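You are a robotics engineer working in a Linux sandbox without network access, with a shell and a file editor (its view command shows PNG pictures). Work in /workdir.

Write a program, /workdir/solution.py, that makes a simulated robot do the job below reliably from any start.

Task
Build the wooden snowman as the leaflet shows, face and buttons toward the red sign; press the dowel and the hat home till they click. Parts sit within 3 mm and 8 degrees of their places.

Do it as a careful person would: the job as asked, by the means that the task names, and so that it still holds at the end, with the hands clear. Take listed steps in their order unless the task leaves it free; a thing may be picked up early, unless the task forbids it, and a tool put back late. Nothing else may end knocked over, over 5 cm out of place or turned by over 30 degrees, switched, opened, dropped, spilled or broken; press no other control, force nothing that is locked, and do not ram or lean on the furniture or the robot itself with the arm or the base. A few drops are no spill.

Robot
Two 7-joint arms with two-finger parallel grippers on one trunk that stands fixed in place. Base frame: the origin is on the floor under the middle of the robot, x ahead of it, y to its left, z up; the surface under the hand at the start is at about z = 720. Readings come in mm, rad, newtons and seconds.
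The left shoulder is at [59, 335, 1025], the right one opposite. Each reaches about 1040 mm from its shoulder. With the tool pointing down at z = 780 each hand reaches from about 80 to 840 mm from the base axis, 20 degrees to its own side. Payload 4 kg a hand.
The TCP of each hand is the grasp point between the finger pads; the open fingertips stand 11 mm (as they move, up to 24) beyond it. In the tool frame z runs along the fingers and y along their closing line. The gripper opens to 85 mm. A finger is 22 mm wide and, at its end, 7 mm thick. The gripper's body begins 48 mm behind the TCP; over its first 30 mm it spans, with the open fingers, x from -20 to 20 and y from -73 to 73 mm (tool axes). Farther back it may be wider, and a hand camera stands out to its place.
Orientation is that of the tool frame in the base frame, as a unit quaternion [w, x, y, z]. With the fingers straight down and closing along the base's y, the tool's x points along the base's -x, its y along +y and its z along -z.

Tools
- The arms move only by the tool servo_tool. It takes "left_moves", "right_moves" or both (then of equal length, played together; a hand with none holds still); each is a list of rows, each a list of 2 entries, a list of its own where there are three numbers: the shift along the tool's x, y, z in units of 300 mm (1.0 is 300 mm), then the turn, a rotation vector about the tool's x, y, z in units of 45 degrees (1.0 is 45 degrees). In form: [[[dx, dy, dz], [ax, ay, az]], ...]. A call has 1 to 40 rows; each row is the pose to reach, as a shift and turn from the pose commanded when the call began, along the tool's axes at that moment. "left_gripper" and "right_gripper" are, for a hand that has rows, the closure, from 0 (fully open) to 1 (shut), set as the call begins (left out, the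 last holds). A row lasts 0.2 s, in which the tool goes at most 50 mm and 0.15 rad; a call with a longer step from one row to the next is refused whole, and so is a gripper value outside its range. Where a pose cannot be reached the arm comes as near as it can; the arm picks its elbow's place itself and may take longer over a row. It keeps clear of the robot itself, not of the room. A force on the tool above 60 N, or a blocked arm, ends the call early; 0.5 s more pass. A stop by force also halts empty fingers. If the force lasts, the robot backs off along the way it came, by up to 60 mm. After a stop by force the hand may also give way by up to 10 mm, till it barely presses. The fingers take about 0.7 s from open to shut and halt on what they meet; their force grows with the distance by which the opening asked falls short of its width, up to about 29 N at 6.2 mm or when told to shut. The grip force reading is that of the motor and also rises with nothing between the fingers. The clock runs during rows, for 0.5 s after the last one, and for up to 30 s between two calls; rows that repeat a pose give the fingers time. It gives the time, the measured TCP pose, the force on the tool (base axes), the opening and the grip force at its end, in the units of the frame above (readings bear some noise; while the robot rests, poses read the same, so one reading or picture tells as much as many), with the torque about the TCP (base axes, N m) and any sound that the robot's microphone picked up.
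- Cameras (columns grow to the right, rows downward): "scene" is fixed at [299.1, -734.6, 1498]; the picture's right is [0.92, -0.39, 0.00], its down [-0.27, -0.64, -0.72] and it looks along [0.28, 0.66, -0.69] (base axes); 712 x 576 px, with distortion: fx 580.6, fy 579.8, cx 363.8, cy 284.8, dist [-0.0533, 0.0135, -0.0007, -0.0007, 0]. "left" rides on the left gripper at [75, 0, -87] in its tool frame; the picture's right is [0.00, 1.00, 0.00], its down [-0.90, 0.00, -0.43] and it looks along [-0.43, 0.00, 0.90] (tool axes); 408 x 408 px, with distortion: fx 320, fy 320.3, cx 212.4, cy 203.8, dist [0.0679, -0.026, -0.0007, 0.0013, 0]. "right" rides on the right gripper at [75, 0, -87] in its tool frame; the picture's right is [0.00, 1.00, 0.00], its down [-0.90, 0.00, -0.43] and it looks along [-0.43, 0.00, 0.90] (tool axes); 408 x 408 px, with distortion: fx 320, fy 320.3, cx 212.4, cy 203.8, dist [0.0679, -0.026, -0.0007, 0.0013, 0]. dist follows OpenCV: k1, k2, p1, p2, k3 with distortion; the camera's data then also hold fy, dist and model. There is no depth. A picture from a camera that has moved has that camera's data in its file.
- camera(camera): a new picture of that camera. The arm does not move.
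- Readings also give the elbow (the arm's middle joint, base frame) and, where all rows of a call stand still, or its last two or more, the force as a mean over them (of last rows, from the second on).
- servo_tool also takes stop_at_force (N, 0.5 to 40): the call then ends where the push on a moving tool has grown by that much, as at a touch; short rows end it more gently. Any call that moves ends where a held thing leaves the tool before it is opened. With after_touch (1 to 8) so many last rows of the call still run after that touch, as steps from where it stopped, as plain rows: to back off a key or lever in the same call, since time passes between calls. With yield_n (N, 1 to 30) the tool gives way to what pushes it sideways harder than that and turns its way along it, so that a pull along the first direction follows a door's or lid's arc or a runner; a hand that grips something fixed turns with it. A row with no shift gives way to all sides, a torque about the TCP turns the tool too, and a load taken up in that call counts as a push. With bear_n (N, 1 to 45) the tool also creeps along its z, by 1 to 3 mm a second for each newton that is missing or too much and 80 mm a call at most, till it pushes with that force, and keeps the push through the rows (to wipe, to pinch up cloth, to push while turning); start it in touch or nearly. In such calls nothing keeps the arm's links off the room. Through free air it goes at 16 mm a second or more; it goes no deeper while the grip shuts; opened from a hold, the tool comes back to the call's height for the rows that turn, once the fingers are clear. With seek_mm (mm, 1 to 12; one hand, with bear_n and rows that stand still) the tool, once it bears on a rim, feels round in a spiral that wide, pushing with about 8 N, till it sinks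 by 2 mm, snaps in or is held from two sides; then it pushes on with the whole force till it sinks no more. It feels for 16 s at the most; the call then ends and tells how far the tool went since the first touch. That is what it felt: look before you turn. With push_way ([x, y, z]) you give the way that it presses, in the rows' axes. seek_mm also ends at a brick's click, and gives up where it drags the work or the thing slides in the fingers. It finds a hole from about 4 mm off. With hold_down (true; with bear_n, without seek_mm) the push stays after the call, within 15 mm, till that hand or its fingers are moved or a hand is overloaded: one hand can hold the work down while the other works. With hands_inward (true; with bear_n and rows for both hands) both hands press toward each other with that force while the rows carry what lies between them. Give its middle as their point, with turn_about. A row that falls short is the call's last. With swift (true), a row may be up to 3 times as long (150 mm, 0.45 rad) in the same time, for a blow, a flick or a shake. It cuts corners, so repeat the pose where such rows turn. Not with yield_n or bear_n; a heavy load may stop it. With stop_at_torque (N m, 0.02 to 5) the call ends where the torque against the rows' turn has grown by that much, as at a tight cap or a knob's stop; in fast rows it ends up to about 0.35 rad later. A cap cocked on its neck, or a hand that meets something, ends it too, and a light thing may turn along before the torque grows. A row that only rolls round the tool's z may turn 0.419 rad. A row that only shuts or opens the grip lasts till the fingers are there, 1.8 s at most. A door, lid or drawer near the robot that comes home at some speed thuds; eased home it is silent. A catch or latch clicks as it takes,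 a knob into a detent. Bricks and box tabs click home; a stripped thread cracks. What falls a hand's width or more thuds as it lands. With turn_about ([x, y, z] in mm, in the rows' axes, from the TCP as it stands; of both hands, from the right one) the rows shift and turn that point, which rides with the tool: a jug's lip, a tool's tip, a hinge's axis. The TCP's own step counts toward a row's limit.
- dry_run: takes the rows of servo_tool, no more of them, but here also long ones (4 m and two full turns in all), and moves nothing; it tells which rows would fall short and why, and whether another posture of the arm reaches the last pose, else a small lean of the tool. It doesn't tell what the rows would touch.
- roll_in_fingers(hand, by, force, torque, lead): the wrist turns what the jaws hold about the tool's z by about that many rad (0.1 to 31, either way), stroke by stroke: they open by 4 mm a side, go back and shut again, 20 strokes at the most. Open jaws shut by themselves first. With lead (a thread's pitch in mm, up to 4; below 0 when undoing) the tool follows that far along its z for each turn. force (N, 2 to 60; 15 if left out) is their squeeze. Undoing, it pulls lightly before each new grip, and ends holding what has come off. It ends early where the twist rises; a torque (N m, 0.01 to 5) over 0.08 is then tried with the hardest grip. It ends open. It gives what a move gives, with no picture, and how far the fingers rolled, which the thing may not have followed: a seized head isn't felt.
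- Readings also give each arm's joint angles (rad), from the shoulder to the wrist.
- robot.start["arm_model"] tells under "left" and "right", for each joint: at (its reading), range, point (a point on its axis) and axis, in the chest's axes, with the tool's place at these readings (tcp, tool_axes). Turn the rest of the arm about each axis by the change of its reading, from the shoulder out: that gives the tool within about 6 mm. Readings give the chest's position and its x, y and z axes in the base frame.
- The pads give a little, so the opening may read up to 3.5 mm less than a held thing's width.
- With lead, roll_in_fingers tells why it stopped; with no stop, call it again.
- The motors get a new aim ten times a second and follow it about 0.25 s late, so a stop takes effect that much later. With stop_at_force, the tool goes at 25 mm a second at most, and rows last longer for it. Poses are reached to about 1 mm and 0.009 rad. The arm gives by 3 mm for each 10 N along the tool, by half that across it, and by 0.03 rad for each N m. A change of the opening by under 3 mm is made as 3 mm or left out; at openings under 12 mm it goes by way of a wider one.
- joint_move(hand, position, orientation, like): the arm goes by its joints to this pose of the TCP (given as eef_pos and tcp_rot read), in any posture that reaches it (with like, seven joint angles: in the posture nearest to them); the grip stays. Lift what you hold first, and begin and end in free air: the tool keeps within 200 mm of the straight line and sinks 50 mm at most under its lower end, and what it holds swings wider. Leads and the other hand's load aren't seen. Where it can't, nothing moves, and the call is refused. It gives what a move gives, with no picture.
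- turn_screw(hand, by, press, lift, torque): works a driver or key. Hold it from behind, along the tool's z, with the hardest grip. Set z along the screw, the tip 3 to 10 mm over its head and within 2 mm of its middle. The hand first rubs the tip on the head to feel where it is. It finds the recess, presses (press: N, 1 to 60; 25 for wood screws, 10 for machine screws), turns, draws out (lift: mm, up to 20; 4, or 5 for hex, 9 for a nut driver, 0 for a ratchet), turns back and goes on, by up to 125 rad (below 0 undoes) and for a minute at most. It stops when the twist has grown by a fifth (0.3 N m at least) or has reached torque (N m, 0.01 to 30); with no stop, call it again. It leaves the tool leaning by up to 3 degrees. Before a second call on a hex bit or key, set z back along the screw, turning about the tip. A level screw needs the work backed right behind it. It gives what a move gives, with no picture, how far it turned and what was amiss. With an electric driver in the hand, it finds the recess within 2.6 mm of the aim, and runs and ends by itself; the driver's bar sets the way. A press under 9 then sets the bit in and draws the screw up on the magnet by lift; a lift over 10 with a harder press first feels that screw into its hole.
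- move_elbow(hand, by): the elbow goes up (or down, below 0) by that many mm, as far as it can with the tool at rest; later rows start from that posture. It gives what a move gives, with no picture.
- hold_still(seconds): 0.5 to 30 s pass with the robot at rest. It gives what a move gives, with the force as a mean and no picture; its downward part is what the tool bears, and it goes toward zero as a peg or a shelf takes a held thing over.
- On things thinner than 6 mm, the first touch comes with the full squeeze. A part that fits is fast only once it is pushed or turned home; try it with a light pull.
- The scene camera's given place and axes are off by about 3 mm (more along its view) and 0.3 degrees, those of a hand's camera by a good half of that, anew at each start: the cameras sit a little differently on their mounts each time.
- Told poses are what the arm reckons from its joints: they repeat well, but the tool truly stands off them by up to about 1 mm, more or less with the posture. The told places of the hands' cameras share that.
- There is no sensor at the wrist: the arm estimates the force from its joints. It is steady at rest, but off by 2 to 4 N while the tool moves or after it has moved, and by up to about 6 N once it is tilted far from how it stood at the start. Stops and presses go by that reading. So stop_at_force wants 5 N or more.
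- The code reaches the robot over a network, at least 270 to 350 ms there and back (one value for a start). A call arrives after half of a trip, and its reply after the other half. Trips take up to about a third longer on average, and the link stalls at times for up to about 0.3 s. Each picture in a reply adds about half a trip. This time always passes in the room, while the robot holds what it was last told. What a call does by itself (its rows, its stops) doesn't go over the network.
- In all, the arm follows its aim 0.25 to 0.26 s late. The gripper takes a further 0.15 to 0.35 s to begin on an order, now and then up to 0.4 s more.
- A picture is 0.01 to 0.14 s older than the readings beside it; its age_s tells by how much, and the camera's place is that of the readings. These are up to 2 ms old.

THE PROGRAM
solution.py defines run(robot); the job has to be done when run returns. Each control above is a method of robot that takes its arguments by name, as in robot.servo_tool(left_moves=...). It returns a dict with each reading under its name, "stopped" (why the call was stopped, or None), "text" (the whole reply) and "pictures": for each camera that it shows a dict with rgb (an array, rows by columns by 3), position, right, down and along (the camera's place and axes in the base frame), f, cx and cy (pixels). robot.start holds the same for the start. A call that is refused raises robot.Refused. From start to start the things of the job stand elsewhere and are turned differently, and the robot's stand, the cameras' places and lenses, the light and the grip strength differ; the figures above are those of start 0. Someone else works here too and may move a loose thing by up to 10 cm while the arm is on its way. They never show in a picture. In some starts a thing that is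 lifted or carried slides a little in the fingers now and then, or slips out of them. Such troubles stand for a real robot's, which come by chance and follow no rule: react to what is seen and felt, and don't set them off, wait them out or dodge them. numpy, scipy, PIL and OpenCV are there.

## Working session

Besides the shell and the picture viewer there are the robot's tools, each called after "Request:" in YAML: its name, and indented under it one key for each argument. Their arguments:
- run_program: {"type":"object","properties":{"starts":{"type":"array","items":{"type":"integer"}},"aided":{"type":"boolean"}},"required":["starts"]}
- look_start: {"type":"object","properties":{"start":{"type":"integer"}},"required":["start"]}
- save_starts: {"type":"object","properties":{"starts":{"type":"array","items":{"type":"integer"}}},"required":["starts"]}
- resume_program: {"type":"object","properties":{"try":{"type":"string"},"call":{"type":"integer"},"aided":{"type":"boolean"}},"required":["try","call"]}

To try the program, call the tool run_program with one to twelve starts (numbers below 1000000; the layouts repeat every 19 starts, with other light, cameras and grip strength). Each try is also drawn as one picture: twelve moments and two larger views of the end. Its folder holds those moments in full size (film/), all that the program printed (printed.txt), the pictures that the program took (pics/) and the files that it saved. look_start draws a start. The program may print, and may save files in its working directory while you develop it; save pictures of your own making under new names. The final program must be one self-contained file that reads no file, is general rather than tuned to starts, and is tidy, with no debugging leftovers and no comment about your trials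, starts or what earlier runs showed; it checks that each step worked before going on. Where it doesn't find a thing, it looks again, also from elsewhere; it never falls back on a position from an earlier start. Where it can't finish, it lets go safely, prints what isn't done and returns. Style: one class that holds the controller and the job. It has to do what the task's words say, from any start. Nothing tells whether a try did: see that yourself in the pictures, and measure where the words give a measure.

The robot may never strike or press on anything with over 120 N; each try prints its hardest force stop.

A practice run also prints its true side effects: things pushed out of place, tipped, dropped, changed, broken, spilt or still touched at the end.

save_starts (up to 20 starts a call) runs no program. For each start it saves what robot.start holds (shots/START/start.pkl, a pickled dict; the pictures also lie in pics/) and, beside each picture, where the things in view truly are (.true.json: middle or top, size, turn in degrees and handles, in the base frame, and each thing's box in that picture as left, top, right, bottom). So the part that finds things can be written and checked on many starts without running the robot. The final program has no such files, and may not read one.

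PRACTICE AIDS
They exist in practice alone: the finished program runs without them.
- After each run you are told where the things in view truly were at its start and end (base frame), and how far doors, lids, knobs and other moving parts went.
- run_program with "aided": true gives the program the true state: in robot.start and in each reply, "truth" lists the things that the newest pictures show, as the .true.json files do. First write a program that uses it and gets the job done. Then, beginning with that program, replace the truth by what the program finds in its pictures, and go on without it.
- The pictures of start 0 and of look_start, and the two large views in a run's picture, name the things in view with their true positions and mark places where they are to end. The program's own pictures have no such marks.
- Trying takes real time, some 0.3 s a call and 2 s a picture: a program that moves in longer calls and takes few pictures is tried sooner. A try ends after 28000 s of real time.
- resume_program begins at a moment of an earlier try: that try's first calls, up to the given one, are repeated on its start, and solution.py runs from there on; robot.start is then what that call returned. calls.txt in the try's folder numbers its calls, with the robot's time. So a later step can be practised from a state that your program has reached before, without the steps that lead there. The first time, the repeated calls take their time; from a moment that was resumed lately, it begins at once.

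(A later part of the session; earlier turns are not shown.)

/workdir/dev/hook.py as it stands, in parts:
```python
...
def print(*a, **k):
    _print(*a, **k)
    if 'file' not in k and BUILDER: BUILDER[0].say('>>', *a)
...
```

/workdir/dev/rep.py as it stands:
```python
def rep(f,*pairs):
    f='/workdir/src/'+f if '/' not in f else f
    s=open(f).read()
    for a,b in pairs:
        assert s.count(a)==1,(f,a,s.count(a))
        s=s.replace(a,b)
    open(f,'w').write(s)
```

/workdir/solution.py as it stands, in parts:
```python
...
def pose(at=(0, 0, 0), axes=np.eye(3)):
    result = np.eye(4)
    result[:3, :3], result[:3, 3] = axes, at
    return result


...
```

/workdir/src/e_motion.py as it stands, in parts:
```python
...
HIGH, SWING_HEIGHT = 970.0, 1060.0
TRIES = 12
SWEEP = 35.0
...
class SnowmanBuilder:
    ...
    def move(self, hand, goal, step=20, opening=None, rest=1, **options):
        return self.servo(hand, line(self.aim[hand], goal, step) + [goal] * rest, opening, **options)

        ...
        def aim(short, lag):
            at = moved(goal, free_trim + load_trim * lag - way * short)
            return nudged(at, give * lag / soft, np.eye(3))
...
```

```bash
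cd /workdir && cat src/f_look.py; cat dev/build.sh; cat dev/sum.sh
```

```text
    # ------------------------------------------------------------ finding the things

    def look(self, target, eyes, distance=160, hands=HANDS, ignore=()):
        """A picture of a point from the best of some (direction, cost) that has a free line of sight."""
        choices = []
        for way, cost in eyes:
            gap = self.gaps(target + np.outer(np.linspace(30, distance, 14), way), ignore).min()
            eye = along(target + way * distance, -way)
            choices += [(eye @ turn(Z * roll) @ turn(X * -8) @ inverse(MOUNT), cost + 15 * max(0, 12 - gap))
                        for roll in range(0, 360, 30) if gap > 0]
        return self.picture(self.nearest_to(target, choices, FULL_OPENING, hands=hands))

    def unhidden(self, view, frame, ignore):
        """A view without the things that stand between its camera and a pose, and without the brim behind the crown."""
        eye = place(view.camera)
        solids = [solid for name, other in self.where.items() if name not in (*ignore, 'stand', 'dowel')
                  and norm(place(other) - eye) < norm(place(frame) - eye) for solid in solids_of(PARTS[name], other)]
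        if 'crown' in ignore and 'brim' in self.built:
            solids += solids_of(PARTS['brim'], self.where['brim'])
        if 'dowel' in self.built and 'dowel' not in ignore:
            above = (inverse(self.where['dowel']) @ frame)[2, 3] + 10
            solids += solids_of(cut(PARTS['dowel'], min(above, 70), 80), self.where['dowel'])
        return covered(view, solids, 3)

    def overview(self, round_number):
        """Pictures of the whole table from above, from other places in each round."""
        x, tilt = ((590, 25.5), (640, 45), (500, 25.5))[round_number % 3]
        views = []
        for hand, y in (('left', 330), ('right', -110), ('right', -370), ('left', 90)):
            goal = viewpoint(np.array([x, y, BOARD]), 450, tool((0, 0, 0), 0, tilt, 180))
            if self.go(hand, goal, None if self.held[hand] else FULL_OPENING):
                views.append(self.picture(hand))
        return views

    def survey(self, round_number, refuted=()):
        """Finds the loose things anew, passing over the snowman, the leaflet and some further solids."""
        views = self.overview(round_number)
        if self.leaflet is None:
            self.leaflet, self.board = leaflet_in(views), board_in(views)
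        solids = [solid for name in self.built for solid in solids_of(PARTS[name], self.where[name])]
        if self.leaflet is not None:
            solids.append(box(self.leaflet @ pose(Z * 100), 1, LEAFLET_HALF + 5, 100))
        self.identify([covered(view, [*solids, *refuted], 2) for view in views])

    def identify(self, views):
        """Gives each loose part the likeliest place that the views show and that no likelier part takes."""
        loose = [name for name in STEPS if name not in self.built]
        if 'stand' not in self.where:
            loose.append('stand')
        for name in loose:
            self.where.pop(name, None)
        for rank, least in ((0, 0.55), (1, 0.5), (0, 0.35), (1, 0.35)):
            found = [(score + 0.15 * (name in TWIGS and self.within_board(place(frame)) > 0), name, frame)
                     for name in loose if name not in self.where for model, frames in restings(name)[rank:rank + 1]
                     for score, frame in sightings(model, frames, views)]
            for score, name, frame in sorted(found, key=lambda entry: -entry[0]):
                taken = any(norm((place(frame) - place(self.where[other]))[:2]) < 18
                            for other in loose if other in self.where)
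                if score > least and name not in self.where and not taken:
                    self.where[name] = frame
        if all(name in loose and name in self.where for name in TWIGS):
            self.where.update(zip(TWIGS, sorted((self.where[name] for name in TWIGS), key=lambda frame: -frame[1, 3])))
        for name in RESTS:
            if name in self.where and name + ' rest' not in self.rests:
                self.note_rest(name)

    def within_board(self, point):
        """How far inside the board's edge a point lies."""
        return 100 if self.board is None else cv2.pointPolygonTest(self.board, (point[0], point[1]), True)

    def note_rest(self, name):
        """Notes what a part rests on as a thing to keep clear of."""
        (radius, half, height), frame = RESTS[name], self.where[name]
        self.rests[name + ' rest'] = shape('blue', radius, half, []), moved(frame, Z * (BOARD + height - frame[2, 3]))

    def stand_in(self, view):
        """The stand's pose in a view, turned as its sign tells; None if it isn't about where it was."""
        stand = self.where['stand']
        view = self.unhidden(view, stand, ('sign',))
        yaws = range(-20, 21, 10) if 'sign' in self.where else range(0, 360, 10)
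        sign, share = recognised(PARTS['sign'], [stand @ turn(Z * yaw) @ SIGN_AT for yaw in yaws], [view],
                                 [2, 2, 0.5, 0, 0, 5], 12)
        stand = along(place(stand), Z, (place(sign) - place(stand)) @ sign[:3, 0] * sign[:3, 0])
        stand, rim_share = recognised(PARTS['stand'], [stand], [covered(view, solids_of(PARTS['sign'], sign), 6)],
                                      [3, 3, 4, 0, 0, 0])
        return stand if share > 0.5 and rim_share > 0.7 else None

    def set_stand(self, stand):
        """Notes the stand's pose, and with it that of everything on it."""
        stand = pose((*place(stand)[:2], BOARD + PARTS['stand'].half), stand[:3, :3])
        change = stand @ inverse(self.where['stand'])
        for name, frame in self.where.items():
            if name in self.built or name in STEPS and self.is_mounted(name, frame):
                self.where[name] = change @ frame
        self.where['stand'], self.where['sign'] = stand, stand @ SIGN_AT

    def find_stand(self):
        """Measures where the stand is now and where its sign faces."""
        for attempt in range(3):
            eyes = [(heading(180 + aside + 100 * attempt, rise), abs(aside) / 3 + abs(rise - 55))
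                    for aside in range(-60, 61, 30) for rise in (40, 55, 70)]
            stand = self.stand_in(self.look(place(self.where['stand']), eyes, 230, ignore=('stand', 'sign', *STEPS)))
            if stand is not None:
                return self.set_stand(stand)
            found = sightings(PARTS['stand'], restings('stand')[0][1], self.overview(attempt))
            if found:
                self.set_stand(pose(place(found[0][1]), self.where['stand'][:3, :3]))
                del self.where['sign']
        raise RuntimeError('cannot see the stand with its sign')

    def calibrate(self, hand):
        """Measures how a camera sits on its hand, from pictures of the stand with the hand rolled four ways."""
        top = place(self.where['stand']) + Z * PARTS['stand'].half
        azimuth = bearing(top - self.arms[hand].points[1])
        views, stands = [], []
        for roll, distance in ((180, 240), (180, 150), (-70 * SIDE[hand], 150), (0, 150)):
            choices = [(viewpoint(top, distance + more, tool(top, azimuth, 25, roll + aside)), more + abs(aside))
                       for more in (0, 40) for aside in (0, -30, 30)]
            if self.go_to_best(hand, choices):
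                view = self.picture(hand)
                stand = self.stand_in(view)
                if stand is not None:
                    views.append(covered(view, solids_of(PARTS['sign'], stand @ SIGN_AT), 6))
                    stands.append(stand)
                    self.set_stand(stand)
        if len(views) < 3 or np.ptp(place(np.array(stands)), axis=0)[:2].max() > 12:
            raise RuntimeError(f'the {hand} camera did not get a steady sight of the stand')
        self.mount[hand], middle = fitted_mount(views, stands)
        self.set_stand(pose(middle, self.where['stand'][:3, :3]))
        self.calibrated.add(hand)

    def model(self, name, frame):
        """The model of as much of a part as shows at this pose."""
        part = PARTS[name]
        if name == 'dowel' and frame[2, 2] > 0.9:
            return STANDING_DOWEL
        if name in PLUGGED and self.is_mounted(name, frame):
            return cut(part, SOCKET_DEPTH - part.half, 99)
        return cut(part, 2 - part.half, part.half - 2) if part.colour == 'white' and name in self.built else part

    def under_head(self, name):
        return name == 'scarf' and 'head' in self.built

    def on_rest(self, name, frame):
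        part, height = PARTS[name], frame[2, 3]
        return bool(part.raised) and abs(height - BOARD - part.raised) < 3 and height - underside(part, frame) < 11

    def inspect(self, name, enough=1.0):
        """Measures a part's pose, from two or more sides where a hand gets there; tells whether it was there.

        A smaller share of its outline than usual may be enough."""
        part, frame = PARTS[name], self.where[name]
        mounted = self.is_mounted(name, frame)
        guesses = [pose(place(frame), way[:3, :3]) for _, ways in restings(name) for way in ways
                   if name != 'dowel' or abs(way[2, 2] - frame[2, 2]) < 0.5]
        if mounted:
            guesses = [frame @ turn(Z * yaw) for yaw in range(0, 360, 5 if name == 'scarf' else 360)]
        rise = 45 if part.colour == 'white' or name in ('dowel', 'crown') else 60
        if mounted:
            rise = 50 if name == 'scarf' else 25
        front = bearing(frame[:3, 0]) + TAILS * (name == 'scarf') if mounted and name in FACING else None
        views, sides, ignore = [], [], [name, name + ' rest'] + ['head'] * self.under_head(name)
        share, enough = 0, min(enough, part.sure)
        while len(views) < 4:
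            eyes = [(heading(azimuth, up), abs(up - rise) + (0 if front is None else abs(wrapped(azimuth - front)) / 2))
                    for azimuth in range(0, 360, 30) for up in (rise - 15, rise, rise + 15)
                    if all(45 < abs(wrapped(azimuth - side)) < (135 if len(sides) == 1 else 181) for side in sides)]
            try:
                view = self.look(place(frame), eyes, 140 + part.half, ignore=ignore)
            except LookupError:
                break
            views.append(self.unhidden(view, frame, (name,)))
            sides.append(bearing(place(view.camera) - place(frame)))
            tilt = 0 if part.colour == 'white' else 6
            frame, share = recognised(self.model(name, frame), guesses, views, [3, 3, 4, tilt, tilt, 8],
                                      70 if name in TWIGS and not mounted else 30)
            lead = math.inf
            if name in TWIGS and share > 0.3:
                frame = forked(frame, views, [0] if mounted else [0, 180])
                frame, share = fit(self.model(name, frame), frame, views, [2, 2, 2, 3, 3, 3], reaches=(6, 4, 2.5, 1.5))
                share *= mounted or agreement(part, frame, views) > 0.5
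            elif part.colour == 'white' and share > 0.3:
                ways = ALL_WAYS[:1 if name in self.built else 2 if mounted else None]
                frame, lead = likeliest_turn(part, pose(place(frame), self.where[name][:3, :3]), views, ways)
                frame, share = fit(self.model(name, frame), frame, views, [1, 1, 1, 2, 2, 4], reaches=(4, 2.5, 1.5))
                front = None if part.round else bearing(frame[:3, 0])
            share -= 0.5 * max(0, 0.3 - agreement(self.model(name, frame), frame, views))
            self.trace(name, frame, share, lead, views)
            if share < 0.3 or len(views) > 1 and (share < enough or lead > 1.0):
                break
        if share < enough:
            return False
        self.where[name] = self.settled(name, banded(frame, views) if name == 'crown' and not mounted else frame)
        self.where.update({plug: self.seat(plug) for plug in PLUGGED if plug in self.built and HOSTS[plug] == name})
        if self.on_rest(name, self.where[name]):
            self.note_rest(name)
        return True

    def settled(self, name, frame):
        """A measured pose, made level and set on its support where it nearly is."""
        part, frame = PARTS[name], righted(name, frame)
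        if self.is_mounted(name, frame) and name not in ('large ball', 'buttoned ball', 'scarf', 'head', 'brim'):
            return frame
        way = frame[:3, 2]
        if name == 'dowel' and way[2] > 0.9:
            return moved(frame, way * (BOARD - underside(part, frame)))
        level = Z * np.sign(way[2]) if abs(way[2]) > 0.7 else unit(way * [1, 1, 0])
        if norm(swing(way, level)) < 5:
            frame = turned(frame, swing(way, level))
        if name in PLUGGED and abs(bearing(frame[2])) < 15:
            frame = along(place(frame), frame[:3, 2], Z)
        gaps = [height - underside(part, frame) for height in (TABLE, BOARD)]
        gaps += [BOARD + part.raised - frame[2, 3]] if part.raised else []
        gaps += [self.seat(name)[2, 3] - frame[2, 3]] if name in STACKED else []
        gap = min(gaps, key=abs)
        return moved(frame, Z * gap) if abs(gap) < (3.5 if name in PLUGGED else 2.5) else frame

    def locate(self, name):
        """Measures where a part is: where it was, or else on the snowman, or else anywhere on the table."""
        if name in self.where and self.inspect(name):
            return
        self.find_stand()
        self.where[name] = self.seat(name)
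        if self.inspect(name):
            return
        refuted = []
        for round_number in range(0 if name in self.built else 4):
            self.survey(round_number, refuted)
            if name in self.where:
                if self.inspect(name, 0.55):
                    return
                refuted += solids_of(PARTS[name], self.where.pop(name))
        raise RuntimeError(f'cannot find the {name}')
#!/bin/bash
# build.sh            -> final program ; build.sh X.py -> dev program
cd /workdir
if [ -z "$1" ]; then cat src/*.py | grep -v "^ *self\.trace" > solution.py; else cat $(ls src/*.py | grep -v z_run) dev/hook.py "$@" > solution.py; fi
python -c "import ast;ast.parse(open('solution.py').read())" && wc -l solution.py
#!/bin/bash
# sum.sh run : troubles, plans per step and pushes for each start
for d in /workdir/runs/$(printf %03d $1)_start*; do s=${d##*start}; echo "== $s (layout $((s%19)))  $(tail -1 $d/trace.txt | cut -c1-60)"
/workdir/dev/tr.sh $1 $s | grep "pushed" | awk '{printf "%s:%s ", substr($4,1,2), $(NF-2)}'; echo
/workdir/dev/tr.sh $1 $s | grep "PLAN" | awk '{printf "%s ", substr($4,1,4)}'; echo
/workdir/dev/tr.sh $1 $s | grep ">>\|thud\|stopped" | grep -v "snowman is built" | cut -c1-120; done
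```

```bash
cd /workdir && python - <<'E'
exec(open('/workdir/dev/rep.py').read())
rep('g_job.py',("""                except LookupError:
                    drop = underside""","""                except LookupError:
                    self.move(hand, self.aim[hand] @ pose(-Z * 80))
                    drop = underside"""))
rep('e_motion.py',("TRIES = 12","TRIES = 20"))
E
dev/build.sh && awk 'length>120' solution.py | wc -l && grep -n "trace" solution.py | head; python -m pyflakes solution.py 2>&1 | head; cp -r src src_068 && cp solution.py dev/final_068.py
```

```text
2021 solution.py
0
python3.13: No module named pyflakes
```

Request:
run_program:
  starts: [248,249,250,251,252,253,254,255,256,257,258,259]

```text
start 248: the program ran to its end; ended at 1248 s after 615 calls; force stops 0; side effects: none; picture: runs/068_start248/film.png
truly, at the start (base frame, mm): large ball middle [644.0, 58.0, 749.0], turned -107.0 degrees; buttoned ball middle [434.0, -125.0, 745.0], turned -71.0 degrees; felt scarf middle [665.0, 297.0, 730.0], turned 118.0 degrees; snowman head middle [472.0, 55.0, 742.0], turned 160.0 degrees; hat brim middle [655.0, -285.0, 737.0], turned -90.0 degrees; carrot nose middle [535.0, 205.0, 742.0], turned 180.0 degrees; twig arm middle [515.0, 297.0, 742.0], turned 90.0 degrees; twig arm middle [525.0, -397.0, 742.0], turned -90.0 degrees; long dowel middle [665.0, -185.0, 804.0], turned 180.0 degrees; hat crown middle [671.0, -455.0, 739.0], turned -57.0 degrees; log stand middle [595.0, -65.0, 743.0], turned -90.0 degrees; snowman project board middle [575.0, -65.0, 738.0], turned -90.0 degrees
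truly, at the end (base frame, mm): large ball middle [594.0, -63.0, 769.0], turned -72.0 degrees; buttoned ball middle [594.0, -64.0, 811.0], turned -91.0 degrees; felt scarf middle [599.0, -61.0, 834.0], turned -91.0 degrees; snowman head middle [595.0, -64.0, 854.0], turned -91.0 degrees; hat brim middle [594.0, -63.0, 872.0], turned 33.0 degrees; carrot nose middle [567.0, -63.0, 854.0], turned 180.0 degrees; twig arm middle [595.0, -27.0, 828.0], turned 89.0 degrees; twig arm middle [593.0, -100.0, 828.0], turned -92.0 degrees; hat crown middle [594.0, -63.0, 888.0], turned 96.0 degrees
The snowman is built.

start 249: the program ran to its end; ended at 1249 s after 617 calls; force stops 0; side effects: none; picture: runs/068_start249/film.png
truly, at the start (base frame, mm): large ball middle [616.0, 63.0, 749.0], turned 120.0 degrees; buttoned ball middle [468.0, -334.0, 745.0], turned -176.0 degrees; felt scarf middle [613.0, 285.0, 730.0], turned -152.0 degrees; snowman head middle [432.0, -205.0, 742.0], turned -155.0 degrees; hat brim middle [655.0, -285.0, 737.0], turned -90.0 degrees; carrot nose middle [535.0, 205.0, 742.0], turned 180.0 degrees; twig arm middle [515.0, 297.0, 742.0], turned 90.0 degrees; twig arm middle [525.0, -397.0, 742.0], turned -90.0 degrees; long dowel middle [665.0, -185.0, 804.0], turned 180.0 degrees; hat crown middle [612.0, -413.0, 739.0], turned -43.0 degrees; log stand middle [595.0, -65.0, 743.0], turned -90.0 degrees; snowman project board middle [575.0, -65.0, 738.0], turned -90.0 degrees
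truly, at the end (base frame, mm): large ball middle [595.0, -65.0, 769.0], turned 180.0 degrees; buttoned ball middle [594.0, -65.0, 811.0], turned -90.0 degrees; felt scarf middle [599.0, -62.0, 834.0], turned -90.0 degrees; snowman head middle [594.0, -65.0, 854.0], turned -90.0 degrees; hat brim middle [594.0, -64.0, 872.0], turned 2.0 degrees; carrot nose middle [567.0, -65.0, 854.0], turned -180.0 degrees; twig arm middle [595.0, -28.0, 828.0], turned 89.0 degrees; twig arm middle [594.0, -102.0, 827.0], turned -90.0 degrees; hat crown middle [594.0, -65.0, 888.0], turned -75.0 degrees
The snowman is built.

start 250: the program ran to its end; ended at 1535 s after 714 calls; force stops 0; side effects: none; picture: runs/068_start250/film.png
truly, at the start (base frame, mm): large ball middle [751.0, -166.0, 749.0], turned 151.0 degrees; buttoned ball middle [600.0, -241.0, 745.0], turned -43.0 degrees; felt scarf middle [647.0, 137.0, 730.0], turned -34.0 degrees; snowman head middle [414.0, 115.0, 736.0], turned -108.0 degrees; hat brim middle [705.0, -335.0, 737.0], turned -90.0 degrees; carrot nose middle [585.0, 155.0, 742.0], turned 180.0 degrees; twig arm middle [565.0, 247.0, 742.0], turned 90.0 degrees; twig arm middle [575.0, -447.0, 742.0], turned -90.0 degrees; long dowel middle [715.0, -235.0, 804.0], turned 180.0 degrees; hat crown middle [661.0, -474.0, 739.0], turned -120.0 degrees; log stand middle [645.0, -115.0, 743.0], turned -90.0 degrees; snowman project board middle [625.0, -115.0, 738.0], turned -90.0 degrees
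truly, at the end (base frame, mm): large ball middle [645.0, -114.0, 769.0], turned 61.0 degrees; buttoned ball middle [645.0, -115.0, 811.0], turned -90.0 degrees; felt scarf middle [649.0, -112.0, 834.0], turned -90.0 degrees; snowman head middle [645.0, -115.0, 854.0], turned -90.0 degrees; hat brim middle [645.0, -115.0, 872.0], turned 60.0 degrees; carrot nose middle [618.0, -114.0, 854.0], turned 180.0 degrees; twig arm middle [645.0, -78.0, 828.0], turned 90.0 degrees; twig arm middle [645.0, -151.0, 827.0], turned -90.0 degrees; hat crown middle [645.0, -115.0, 888.0], turned 149.0 degrees
The snowman is built.

start 251: the program ran to its end; ended at 1363 s after 659 calls; force stops 0; side effects: none; picture: runs/068_start251/film.png
truly, at the start (base frame, mm): large ball middle [672.0, 28.0, 749.0], turned -103.0 degrees; buttoned ball middle [510.0, -269.0, 745.0], turned -10.0 degrees; felt scarf middle [516.0, 296.0, 730.0], turned -15.0 degrees; snowman head middle [509.0, 119.0, 742.0], turned 33.0 degrees; hat brim middle [705.0, -335.0, 737.0], turned -90.0 degrees; carrot nose middle [585.0, 155.0, 742.0], turned 180.0 degrees; twig arm middle [565.0, 247.0, 742.0], turned 90.0 degrees; twig arm middle [575.0, -447.0, 742.0], turned -90.0 degrees; long dowel middle [715.0, -235.0, 804.0], turned 180.0 degrees; hat crown middle [688.0, -450.0, 739.0], turned -171.0 degrees; log stand middle [645.0, -115.0, 743.0], turned -90.0 degrees; snowman project board middle [625.0, -115.0, 738.0], turned -90.0 degrees
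truly, at the end (base frame, mm): large ball middle [645.0, -116.0, 769.0], turned -72.0 degrees; buttoned ball middle [645.0, -115.0, 811.0], turned -90.0 degrees; felt scarf middle [650.0, -112.0, 834.0], turned -90.0 degrees; snowman head middle [645.0, -115.0, 854.0], turned -90.0 degrees; hat brim middle [645.0, -115.0, 872.0], turned -145.0 degrees; carrot nose middle [618.0, -115.0, 854.0], turned -180.0 degrees; twig arm middle [645.0, -78.0, 828.0], turned 90.0 degrees; twig arm middle [645.0, -152.0, 828.0], turned -90.0 degrees; hat crown middle [645.0, -115.0, 888.0], turned -113.0 degrees
The snowman is built.

start 252: the program ran to its end; ended at 1276 s after 630 calls; force stops 0; side effects: none; picture: runs/068_start252/film.png
truly, at the start (base frame, mm): large ball middle [810.0, 264.0, 743.0], turned -13.0 degrees; buttoned ball middle [482.0, -224.0, 745.0], turned -154.0 degrees; felt scarf middle [434.0, 330.0, 730.0], turned 45.0 degrees; snowman head middle [479.0, 104.0, 742.0], turned -127.0 degrees; hat brim middle [655.0, -285.0, 737.0], turned -90.0 degrees; carrot nose middle [535.0, 205.0, 742.0], turned -180.0 degrees; twig arm middle [515.0, 297.0, 742.0], turned 90.0 degrees; twig arm middle [525.0, -397.0, 742.0], turned -90.0 degrees; long dowel middle [665.0, -185.0, 804.0], turned -180.0 degrees; hat crown middle [668.0, -395.0, 739.0], turned -151.0 degrees; log stand middle [595.0, -65.0, 743.0], turned -90.0 degrees; snowman project board middle [575.0, -65.0, 738.0], turned -90.0 degrees; snowman leaflet middle [868.0, -130.0, 853.0], turned -96.0 degrees
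truly, at the end (base frame, mm): large ball middle [595.0, -64.0, 769.0], turned -43.0 degrees; buttoned ball middle [595.0, -64.0, 811.0], turned -89.0 degrees; felt scarf middle [599.0, -62.0, 834.0], turned -89.0 degrees; snowman head middle [595.0, -64.0, 854.0], turned -89.0 degrees; hat brim middle [594.0, -64.0, 872.0], turned 1.0 degrees; carrot nose middle [568.0, -65.0, 854.0], turned -179.0 degrees; twig arm middle [595.0, -28.0, 828.0], turned 89.0 degrees; twig arm middle [595.0, -101.0, 828.0], turned -89.0 degrees; hat crown middle [594.0, -64.0, 888.0], turned -151.0 degrees
The snowman is built.

start 253: the program ran to its end; ended at 1539 s after 734 calls; force stops 0; side effects: none; picture: runs/068_start253/film.png
truly, at the start (base frame, mm): large ball middle [702.0, 187.0, 749.0], turned -84.0 degrees; buttoned ball middle [448.0, -333.0, 745.0], turned -81.0 degrees; felt scarf middle [460.0, 438.0, 730.0], turned -95.0 degrees; snowman head middle [490.0, 221.0, 742.0], turned 102.0 degrees; hat brim middle [655.0, -185.0, 737.0], turned -90.0 degrees; carrot nose middle [535.0, 305.0, 742.0], turned 180.0 degrees; twig arm middle [515.0, 397.0, 742.0], turned 90.0 degrees; twig arm middle [525.0, -297.0, 742.0], turned -90.0 degrees; long dowel middle [665.0, -85.0, 804.0], turned -180.0 degrees; hat crown middle [618.0, -346.0, 739.0], turned -45.0 degrees; log stand middle [595.0, 35.0, 743.0], turned -90.0 degrees; snowman project board middle [575.0, 35.0, 738.0], turned -90.0 degrees; snowman leaflet middle [852.0, 58.0, 853.0], turned -90.0 degrees
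truly, at the end (base frame, mm): large ball middle [593.0, 36.0, 769.0], turned -144.0 degrees; buttoned ball middle [593.0, 36.0, 811.0], turned -92.0 degrees; felt scarf middle [598.0, 38.0, 834.0], turned -92.0 degrees; snowman head middle [593.0, 36.0, 854.0], turned -92.0 degrees; hat brim middle [592.0, 36.0, 872.0], turned -31.0 degrees; carrot nose middle [566.0, 37.0, 854.0], turned 178.0 degrees; twig arm middle [594.0, 73.0, 828.0], turned 87.0 degrees; twig arm middle [591.0, -1.0, 828.0], turned -93.0 degrees; hat crown middle [592.0, 36.0, 888.0], turned 46.0 degrees
nose: the fingers missed the nose
nose: the fingers missed the nose
The snowman is built.

start 254: the program ran to its end; ended at 1363 s after 628 calls; force stops 0; side effects: none; picture: runs/068_start254/film.png
truly, at the start (base frame, mm): large ball middle [696.0, 105.0, 749.0], turned 43.0 degrees; buttoned ball middle [496.0, -204.0, 745.0], turned 94.0 degrees; felt scarf middle [494.0, 243.0, 730.0], turned -62.0 degrees; snowman head middle [507.0, 94.0, 742.0], turned 75.0 degrees; hat brim middle [655.0, -235.0, 737.0], turned -90.0 degrees; carrot nose middle [535.0, 255.0, 742.0], turned 180.0 degrees; twig arm middle [515.0, 347.0, 742.0], turned 90.0 degrees; twig arm middle [525.0, -347.0, 742.0], turned -90.0 degrees; long dowel middle [665.0, -135.0, 804.0], turned 180.0 degrees; hat crown middle [583.0, -358.0, 739.0], turned -100.0 degrees; log stand middle [595.0, -15.0, 743.0], turned -90.0 degrees; snowman project board middle [575.0, -15.0, 738.0], turned -90.0 degrees; snowman leaflet middle [861.0, -5.0, 853.0], turned -86.0 degrees
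truly, at the end (base frame, mm): large ball middle [595.0, -15.0, 769.0], turned -47.0 degrees; buttoned ball middle [595.0, -15.0, 811.0], turned -87.0 degrees; felt scarf middle [600.0, -13.0, 834.0], turned -92.0 degrees; snowman head middle [596.0, -15.0, 854.0], turned -92.0 degrees; hat brim middle [595.0, -15.0, 872.0], turned -119.0 degrees; carrot nose middle [568.0, -14.0, 854.0], turned 178.0 degrees; twig arm middle [594.0, 21.0, 828.0], turned 92.0 degrees; twig arm middle [597.0, -52.0, 828.0], turned -87.0 degrees; hat crown middle [595.0, -15.0, 888.0], turned -71.0 degrees
The snowman is built.

start 255: the program ran to its end; ended at 1259 s after 598 calls; force stops 0; side effects: none; picture: runs/068_start255/film.png
truly, at the start (base frame, mm): large ball middle [616.0, 158.0, 749.0], turned 70.0 degrees; buttoned ball middle [586.0, -317.0, 745.0], turned 147.0 degrees; felt scarf middle [546.0, 300.0, 730.0], turned -92.0 degrees; snowman head middle [433.0, -216.0, 742.0], turned -113.0 degrees; hat brim middle [655.0, -285.0, 737.0], turned -90.0 degrees; carrot nose middle [535.0, 205.0, 742.0], turned 180.0 degrees; twig arm middle [515.0, 297.0, 742.0], turned 90.0 degrees; twig arm middle [525.0, -397.0, 742.0], turned -90.0 degrees; long dowel middle [665.0, -185.0, 804.0], turned -180.0 degrees; hat crown middle [631.0, -396.0, 739.0], turned -169.0 degrees; log stand middle [595.0, -65.0, 743.0], turned -90.0 degrees; snowman project board middle [575.0, -65.0, 738.0], turned -90.0 degrees
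truly, at the end (base frame, mm): large ball middle [596.0, -64.0, 769.0], turned 159.0 degrees; buttoned ball middle [595.0, -64.0, 811.0], turned -91.0 degrees; felt scarf middle [600.0, -62.0, 834.0], turned -91.0 degrees; snowman head middle [596.0, -64.0, 854.0], turned -91.0 degrees; hat brim middle [595.0, -64.0, 872.0], turned 27.0 degrees; carrot nose middle [568.0, -64.0, 854.0], turned 179.0 degrees; twig arm middle [596.0, -27.0, 828.0], turned 89.0 degrees; twig arm middle [595.0, -101.0, 827.0], turned -90.0 degrees; hat crown middle [595.0, -64.0, 888.0], turned -81.0 degrees
The snowman is built.

start 256: the program ran to its end; ended at 1365 s after 657 calls; force stops 0; side effects: none; picture: runs/068_start256/film.png
truly, at the start (base frame, mm): large ball middle [695.0, -111.0, 749.0], turned -166.0 degrees; buttoned ball middle [433.0, -198.0, 745.0], turned -52.0 degrees; felt scarf middle [646.0, 294.0, 730.0], turned 123.0 degrees; snowman head middle [525.0, 51.0, 742.0], turned -54.0 degrees; hat brim middle [655.0, -285.0, 737.0], turned -90.0 degrees; carrot nose middle [535.0, 205.0, 742.0], turned 180.0 degrees; twig arm middle [515.0, 297.0, 742.0], turned 90.0 degrees; twig arm middle [525.0, -397.0, 742.0], turned -90.0 degrees; long dowel middle [665.0, -185.0, 804.0], turned 180.0 degrees; hat crown middle [639.0, -431.0, 739.0], turned 27.0 degrees; log stand middle [595.0, -65.0, 743.0], turned -90.0 degrees; snowman project board middle [575.0, -65.0, 738.0], turned -90.0 degrees; snowman leaflet middle [859.0, -136.0, 853.0], turned -92.0 degrees
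truly, at the end (base frame, mm): large ball middle [593.0, -66.0, 769.0], turned 105.0 degrees; buttoned ball middle [593.0, -66.0, 811.0], turned -90.0 degrees; felt scarf middle [598.0, -63.0, 834.0], turned -90.0 degrees; snowman head middle [593.0, -66.0, 854.0], turned -90.0 degrees; hat brim middle [593.0, -65.0, 872.0], turned -179.0 degrees; carrot nose middle [565.0, -66.0, 854.0], turned -179.0 degrees; twig arm middle [593.0, -29.0, 828.0], turned 90.0 degrees; twig arm middle [593.0, -102.0, 828.0], turned -89.0 degrees; hat crown middle [593.0, -65.0, 888.0], turned 57.0 degrees
The snowman is built.

start 257: the program ran to its end; ended at 2471 s after 1013 calls; force stops 0; side effects: snow chest on the floor; picture: runs/068_start257/film.png
truly, at the start (base frame, mm): large ball middle [671.0, 57.0, 749.0], turned -143.0 degrees; buttoned ball middle [499.0, 37.0, 745.0], turned 97.0 degrees; felt scarf middle [684.0, 268.0, 730.0], turned -136.0 degrees; snowman head middle [522.0, 115.0, 742.0], turned 112.0 degrees; hat brim middle [705.0, -285.0, 737.0], turned -90.0 degrees; carrot nose middle [585.0, 205.0, 742.0], turned 180.0 degrees; twig arm middle [565.0, 297.0, 742.0], turned 90.0 degrees; twig arm middle [575.0, -397.0, 742.0], turned -90.0 degrees; long dowel middle [715.0, -185.0, 804.0], turned 180.0 degrees; hat crown middle [715.0, -461.0, 739.0], turned -67.0 degrees; log stand middle [645.0, -65.0, 743.0], turned -90.0 degrees; snowman project board middle [625.0, -65.0, 738.0], turned -90.0 degrees
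truly, at the end (base frame, mm): large ball middle [646.0, -65.0, 769.0], turned 155.0 degrees; buttoned ball middle [257.0, -65.0, 23.0], turned 78.0 degrees; felt scarf middle [684.0, 268.0, 730.0], turned -136.0 degrees; snowman head middle [522.0, 115.0, 742.0], turned 112.0 degrees; hat brim middle [705.0, -285.0, 737.0], turned -90.0 degrees; carrot nose middle [585.0, 205.0, 742.0], turned 180.0 degrees; twig arm middle [565.0, 297.0, 742.0], turned 90.0 degrees; twig arm middle [575.0, -397.0, 742.0], turned -90.0 degrees; long dowel middle [647.0, -65.0, 810.0], turned 94.0 degrees; hat crown middle [715.0, -461.0, 739.0], turned -67.0 degrees
buttoned ball: cannot find the buttoned ball
buttoned ball: cannot find the buttoned ball
buttoned ball: cannot find the buttoned ball
buttoned ball: cannot find the buttoned ball
buttoned ball: cannot find the buttoned ball
buttoned ball: cannot find the buttoned ball
buttoned ball: cannot find the buttoned ball
buttoned ball: cannot find the buttoned ball
buttoned ball: cannot find the buttoned ball
buttoned ball: cannot find the buttoned ball
buttoned ball: cannot find the buttoned ball
buttoned ball: cannot find the buttoned ball
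buttoned ball: cannot find the buttoned ball
buttoned ball: cannot find the buttoned ball
buttoned ball: cannot find the buttoned ball
buttoned ball: cannot find the buttoned ball
buttoned ball: cannot find the buttoned ball
buttoned ball: cannot find the buttoned ball
buttoned ball: cannot find the buttoned ball
Not done: buttoned ball, scarf, head, brim, crown, nose, left twig, right twig

start 258: the program ran to its end; ended at 1630 s after 774 calls; force stops 0; side effects: none; picture: runs/068_start258/film.png
truly, at the start (base frame, mm): large ball middle [782.0, 270.0, 743.0], turned 124.0 degrees; buttoned ball middle [448.0, -374.0, 745.0], turned 144.0 degrees; felt scarf middle [472.0, 290.0, 730.0], turned 123.0 degrees; snowman head middle [368.0, 158.0, 736.0], turned -81.0 degrees; hat brim middle [655.0, -285.0, 737.0], turned -90.0 degrees; carrot nose middle [535.0, 205.0, 742.0], turned 180.0 degrees; twig arm middle [515.0, 297.0, 742.0], turned 90.0 degrees; twig arm middle [525.0, -397.0, 742.0], turned -90.0 degrees; long dowel middle [665.0, -185.0, 804.0], turned 180.0 degrees; hat crown middle [593.0, -370.0, 739.0], turned -24.0 degrees; log stand middle [595.0, -65.0, 743.0], turned -90.0 degrees; snowman project board middle [575.0, -65.0, 738.0], turned -90.0 degrees
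truly, at the end (base frame, mm): large ball middle [595.0, -65.0, 769.0], turned 125.0 degrees; buttoned ball middle [594.0, -65.0, 811.0], turned -90.0 degrees; felt scarf middle [599.0, -62.0, 834.0], turned -90.0 degrees; snowman head middle [595.0, -64.0, 854.0], turned -90.0 degrees; hat brim middle [595.0, -64.0, 872.0], turned 153.0 degrees; carrot nose middle [567.0, -64.0, 854.0], turned 179.0 degrees; twig arm middle [595.0, -28.0, 828.0], turned 90.0 degrees; twig arm middle [594.0, -101.0, 828.0], turned -90.0 degrees; hat crown middle [595.0, -64.0, 888.0], turned 93.0 degrees
The snowman is built.

start 259: the program ran to its end; ended at 1248 s after 600 calls; force stops 0; side effects: none; picture: runs/068_start259/film.png
truly, at the start (base frame, mm): large ball middle [620.0, 38.0, 749.0], turned 47.0 degrees; buttoned ball middle [472.0, -452.0, 745.0], turned 18.0 degrees; felt scarf middle [455.0, 219.0, 730.0], turned 145.0 degrees; snowman head middle [509.0, 18.0, 742.0], turned 30.0 degrees; hat brim middle [655.0, -335.0, 737.0], turned -90.0 degrees; carrot nose middle [535.0, 155.0, 742.0], turned 180.0 degrees; twig arm middle [515.0, 247.0, 742.0], turned 90.0 degrees; twig arm middle [525.0, -447.0, 742.0], turned -90.0 degrees; long dowel middle [665.0, -235.0, 804.0], turned 180.0 degrees; hat crown middle [628.0, -447.0, 739.0], turned 52.0 degrees; log stand middle [595.0, -115.0, 743.0], turned -90.0 degrees; snowman project board middle [575.0, -115.0, 738.0], turned -90.0 degrees; snowman leaflet middle [864.0, -157.0, 853.0], turned -89.0 degrees
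truly, at the end (base frame, mm): large ball middle [596.0, -114.0, 769.0], turned 137.0 degrees; buttoned ball middle [596.0, -115.0, 811.0], turned -90.0 degrees; felt scarf middle [600.0, -112.0, 834.0], turned -90.0 degrees; snowman head middle [596.0, -115.0, 854.0], turned -90.0 degrees; hat brim middle [595.0, -115.0, 872.0], turned -33.0 degrees; carrot nose middle [569.0, -114.0, 854.0], turned 179.0 degrees; twig arm middle [596.0, -78.0, 828.0], turned 90.0 degrees; twig arm middle [595.0, -151.0, 828.0], turned -91.0 degrees; long dowel middle [595.0, -115.0, 809.0], turned 0.0 degrees; hat crown middle [596.0, -115.0, 888.0], turned 23.0 degrees; snowman project board middle [575.0, -115.0, 738.0], turned -90.0 degrees; log stand middle [595.0, -115.0, 743.0], turned -90.0 degrees
The snowman is built.
```

```bash
cd /workdir && cat dev/calls.py | head -30; grep -n -i "thud\|slip\|left the tool" runs/068_start257/calls.txt | head; wc -l runs/068_start257/calls.txt; ls runs/068_start257/pics | wc -l
```

```text
# calls.py run first last hand
exec(open('/workdir/dev/lib.py').read())
C=pickle.load(open(rundir(sys.argv[1])+'/calls.pkl','rb')); lo,hi=int(sys.argv[2]),int(sys.argv[3])
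for n,name,k,aim,fn,r in C:
    if lo<=n<=hi and name!='camera':
        h='left' if 'left_moves' in k or k.get('hand')=='left' else 'right'
        T=tl(r|{'pictures':{}},h)
        print(n,fn[:8],h[0],k.get(h+'_moves'),f"{r['clock']:.0f}",'at',place(T).round(1),'rot',turn_of(T@inverse(aim[h])).round(1),'prevaim-at',(place(aim[h])-place(T)).round(1),'F',np.array(r[h+'_ft_force']),'w',r[h+'_gripper_width'],r[h+'_finger_force'])
1013 runs/068_start257/calls.txt
810
```

View /workdir/runs/068_start257/film.png

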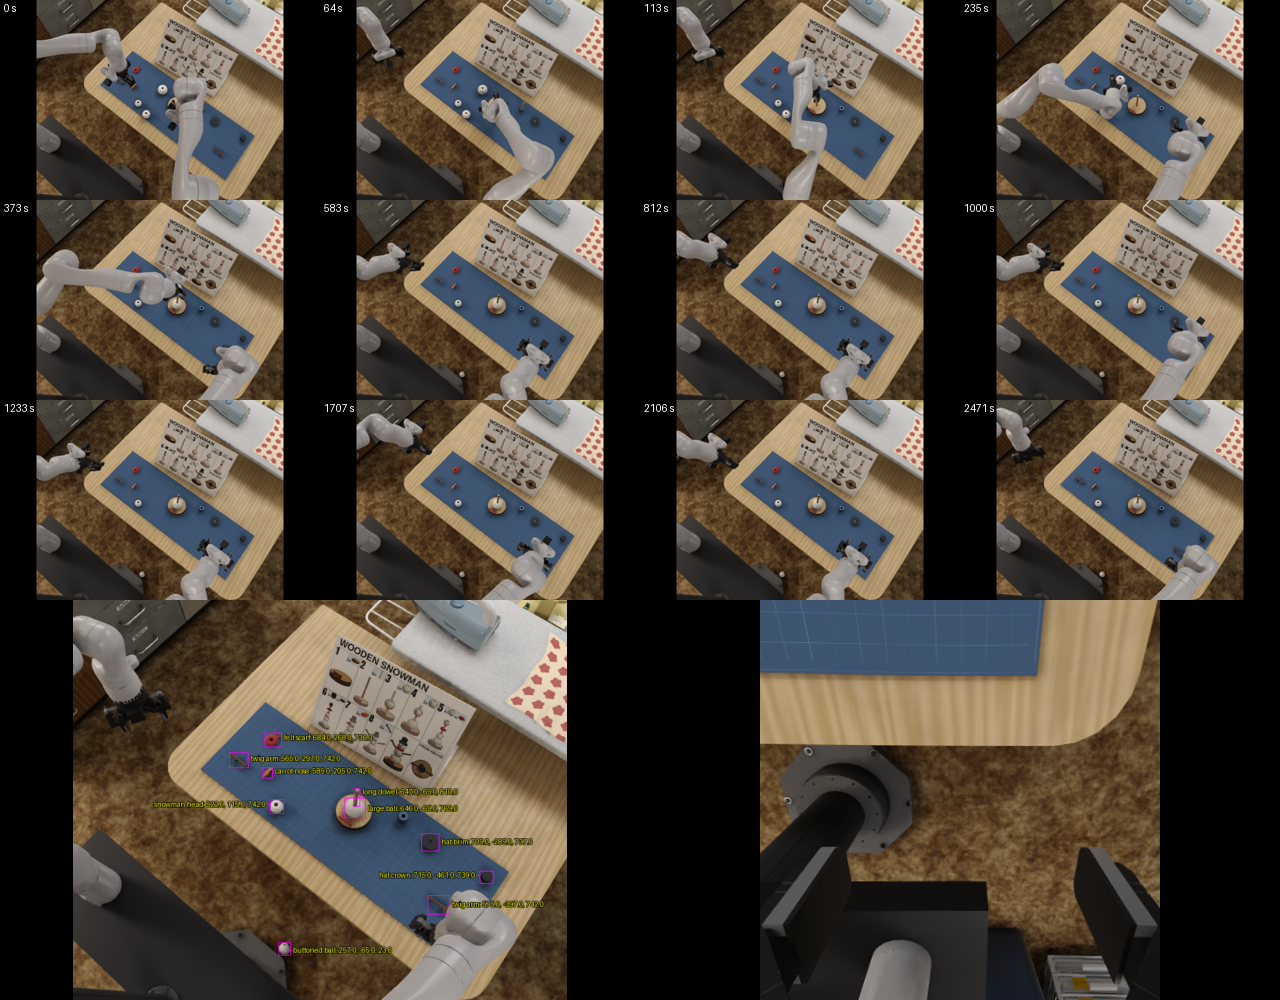

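```bash
cd /workdir && sed -n 135,215p runs/068_start257/calls.txt | cut -c1-150; ls runs/068_start257/pics | grep png | sed -n 25,50p | tr '\n' ' '
```

```text
135 278.1 s servo_tool
136 279.4 s servo_tool
137 280.6 s servo_tool
138 286.0 s servo_tool
139 287.2 s servo_tool
140 288.5 s servo_tool
141 290.1 s servo_tool
142 291.9 s servo_tool
143 299.2 s servo_tool
144 301.1 s servo_tool
145 306.2 s servo_tool
146 306.6 s camera
147 310.6 s servo_tool
148 310.9 s camera
149 314.1 s servo_tool
150 314.5 s camera
151 316.4 s servo_tool
152 321.5 s servo_tool
153 324.7 s servo_tool
154 325.1 s camera
155 328.5 s servo_tool
156 328.9 s camera
157 331.6 s servo_tool
158 334.3 s servo_tool
159 345.8 s joint_move
160 348.6 s servo_tool
161 348.9 s camera
162 350.9 s servo_tool
163 352.2 s servo_tool
164 353.5 s servo_tool
165 355.8 s servo_tool
166 357.5 s servo_tool
167 361.4 s servo_tool
168 372.5 s joint_move
169 374.8 s servo_tool
170 375.1 s camera
171 377.4 s servo_tool
172 378.6 s servo_tool
173 379.8 s servo_tool
174 381.1 s servo_tool
175 382.3 s servo_tool
176 383.5 s servo_tool
177 384.8 s servo_tool
178 386.1 s servo_tool
179 387.3 s servo_tool
180 391.1 s servo_tool
181 392.4 s servo_tool
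182 393.6 s servo_tool
183 395.2 s servo_tool
184 397.2 s servo_tool
185 402.4 s servo_tool
186 406.5 s servo_tool
187 406.8 s camera
188 412.2 s servo_tool
189 412.6 s camera
190 416.5 s servo_tool
191 416.8 s camera
192 420.7 s servo_tool
193 421.1 s camera
194 423.1 s servo_tool
195 427.6 s servo_tool
196 427.9 s camera
197 433.4 s servo_tool
198 435.0 s servo_tool
199 435.3 s camera
200 438.3 s servo_tool
201 438.7 s camera
202 441.2 s servo_tool
203 441.5 s camera
204 448.8 s servo_tool
205 453.7 s joint_move
206 455.1 s servo_tool
207 455.5 s camera
208 458.6 s servo_tool
209 458.9 s camera
210 460.7 s servo_tool
211 468.4 s joint_move
212 469.9 s servo_tool
213 470.2 s camera
214 472.0 s servo_tool
215 478.7 s joint_move
1005_right.png 1007_right.png 1009_left.png 1011_left.png 1013_right.png 1017_right.png 1019_left.png 1021_left.png 1025_right.png 1027_right.png 1029_left.png 1032_left.png 1034_right.png 1036_right.png 1038_left.png 1040_right.png 1042_right.png 1044_right.png 1046_left.png 1049_right.png 1051_right.png 1053_left.png 1055_left.png 1057_right.png 1061_right.png 1063_left.png 
```

```bash
cd /workdir && ls runs/068_start257/pics | grep png | sort -n | awk -F_ '$1>=140 && $1<=215' | tr '\n' ' '; cat dev/mont.py | head -20; ls runs/068_start257/ runs/068_start257/film
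```

```text
142_left.png 144_left.png 150_left.png 158_left.png 179_right.png 181_right.png 183_right.png 188_left.png 190_left.png 196_left.png 206_left.png import sys,glob
from PIL import Image,ImageDraw
def mont(ims,out,cols=3,scale=1.0,labels=None):
    ims=[Image.open(i).convert('RGB') if isinstance(i,str) else (Image.fromarray(i) if not isinstance(i,Image.Image) else i) for i in ims]
    ims=[i.resize((int(i.width*scale),int(i.height*scale)),Image.LANCZOS) if scale!=1 else i for i in ims]
    w=max(i.width for i in ims);h=max(i.height for i in ims)
    W=Image.new('RGB',(w*min(cols,len(ims)),h*((len(ims)+cols-1)//cols)))
    for k,i in enumerate(ims):
        W.paste(i,((k%cols)*w,(k//cols)*h))
        if labels: ImageDraw.Draw(W).text(((k%cols)*w+3,(k//cols)*h+3),str(labels[k]),fill=(255,255,0))
    W.save(out)
if __name__=='__main__':
    f=sys.argv[4:]
    mont(f,sys.argv[1],int(sys.argv[2]),float(sys.argv[3]),[x.split('/')[-1] for x in f])
runs/068_start257/:
calls.txt
film
film.png
pics
printed.txt
solution.py

runs/068_start257/film:
00_0s.png
01_64s.png
02_113s.png
03_235s.png
04_373s.png
05_583s.png
06_812s.png
07_1000s.png
08_1233s.png
09_1707s.png
10_2106s.png
11_2471s.png
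```

```bash
cd /workdir && grep -n camera runs/068_start257/calls.txt | awk '{print $1}' | sed 's/.*://' | head -50 | tr '\n' ' '; echo; ls runs/068_start257/pics | grep png | sort -n | head -50 | tr '\n' ' '
```

```text
3 7 9 11 13 15 17 19 22 24 26 28 30 32 35 42 67 69 72 93 95 98 100 102 104 106 108 110 112 114 116 121 128 146 148 150 154 156 161 170 187 189 191 193 196 199 201 203 207 209 
000_left.png 000_right.png 000_scene.png 004_left.png 009_right.png 011_right.png 014_left.png 017_left.png 019_left.png 022_left.png 024_left.png 028_right.png 031_right.png 034_right.png 036_right.png 039_right.png 041_right.png 045_right.png 055_right.png 085_right.png 088_right.png 092_right.png 117_right.png 119_right.png 123_right.png 125_left.png 128_right.png 130_right.png 132_left.png 135_right.png 137_right.png 139_left.png 142_left.png 144_left.png 150_left.png 158_left.png 179_right.png 181_right.png 183_right.png 188_left.png 190_left.png 196_left.png 206_left.png 224_right.png 226_right.png 229_right.png 231_right.png 234_left.png 237_right.png 239_right.png 
```

```bash
cd /workdir && P=runs/068_start257/pics; python dev/mont.py /tmp/m.png 3 1.0 $P/188_left.png $P/190_left.png $P/196_left.png $P/206_left.png $P/224_right.png $P/226_right.png
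```

```text
(no output)
```

View /tmp/m.png

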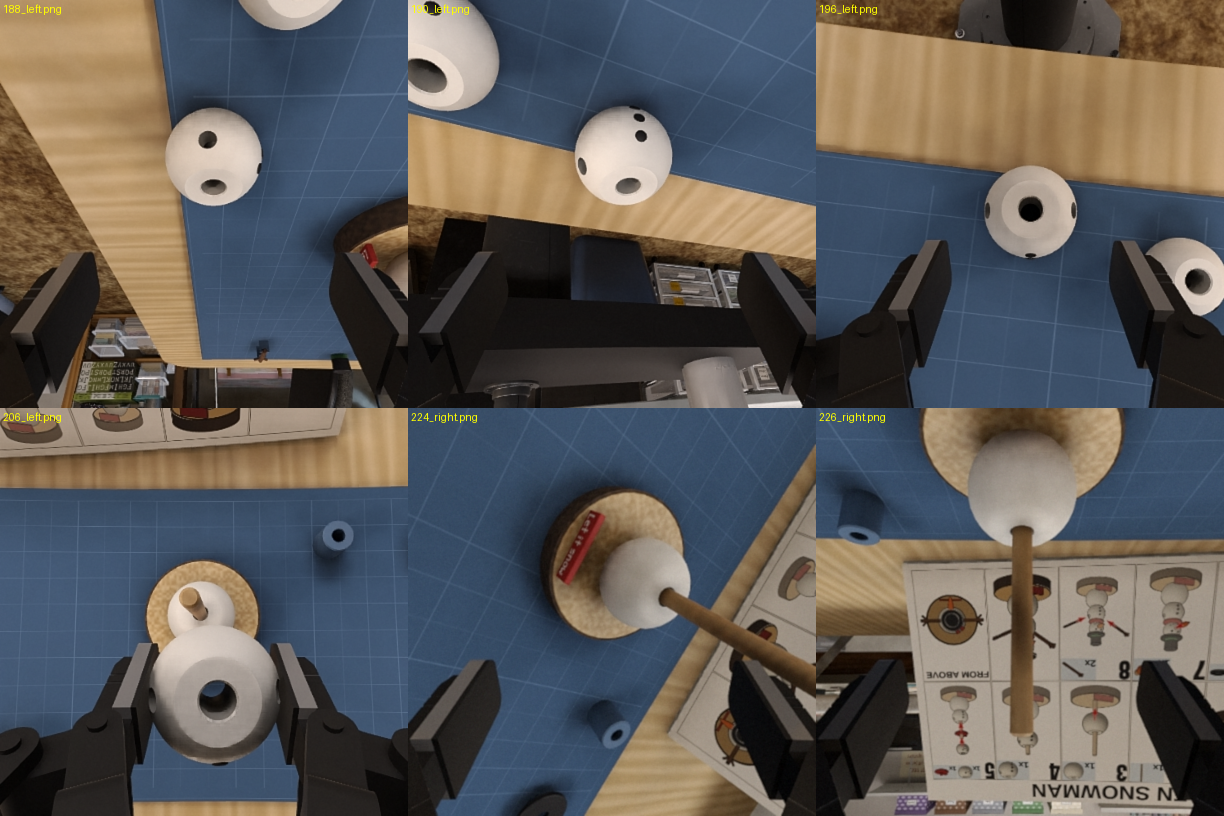

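```bash
cd /workdir && cat > solution.py <<'E'
def run(robot):
    s = robot.start
    print({k: v for k, v in s.items() if k.startswith('left') and 'joint' not in k}, s.get('stopped'), s.get('text', '')[-300:])
    r = robot.camera(camera='left')
    r2 = robot.camera(camera='scene')
    for t in r2.get('truth', []) + r.get('truth', []):
        if 'ball' in str(t) or 'dowel' in str(t):
            print(str(t)[:200])
E
cat runs/068_start257/pics/206_left.json | head -c 700
```

```text
{"position": [626.3, -74.7, 1039.1], "right": [-0.0057, -1.0, 0.0012], "down": [-0.9966, 0.0056, -0.0827], "along": [0.0828, -0.0017, -0.9966], "f": 320.0, "cx": 212.4, "cy": 203.8, "fy": 320.3, "dist": [0.0679, -0.026, -0.0007, 0.0013, 0], "model": "radial", "age_s": 0.046}
```

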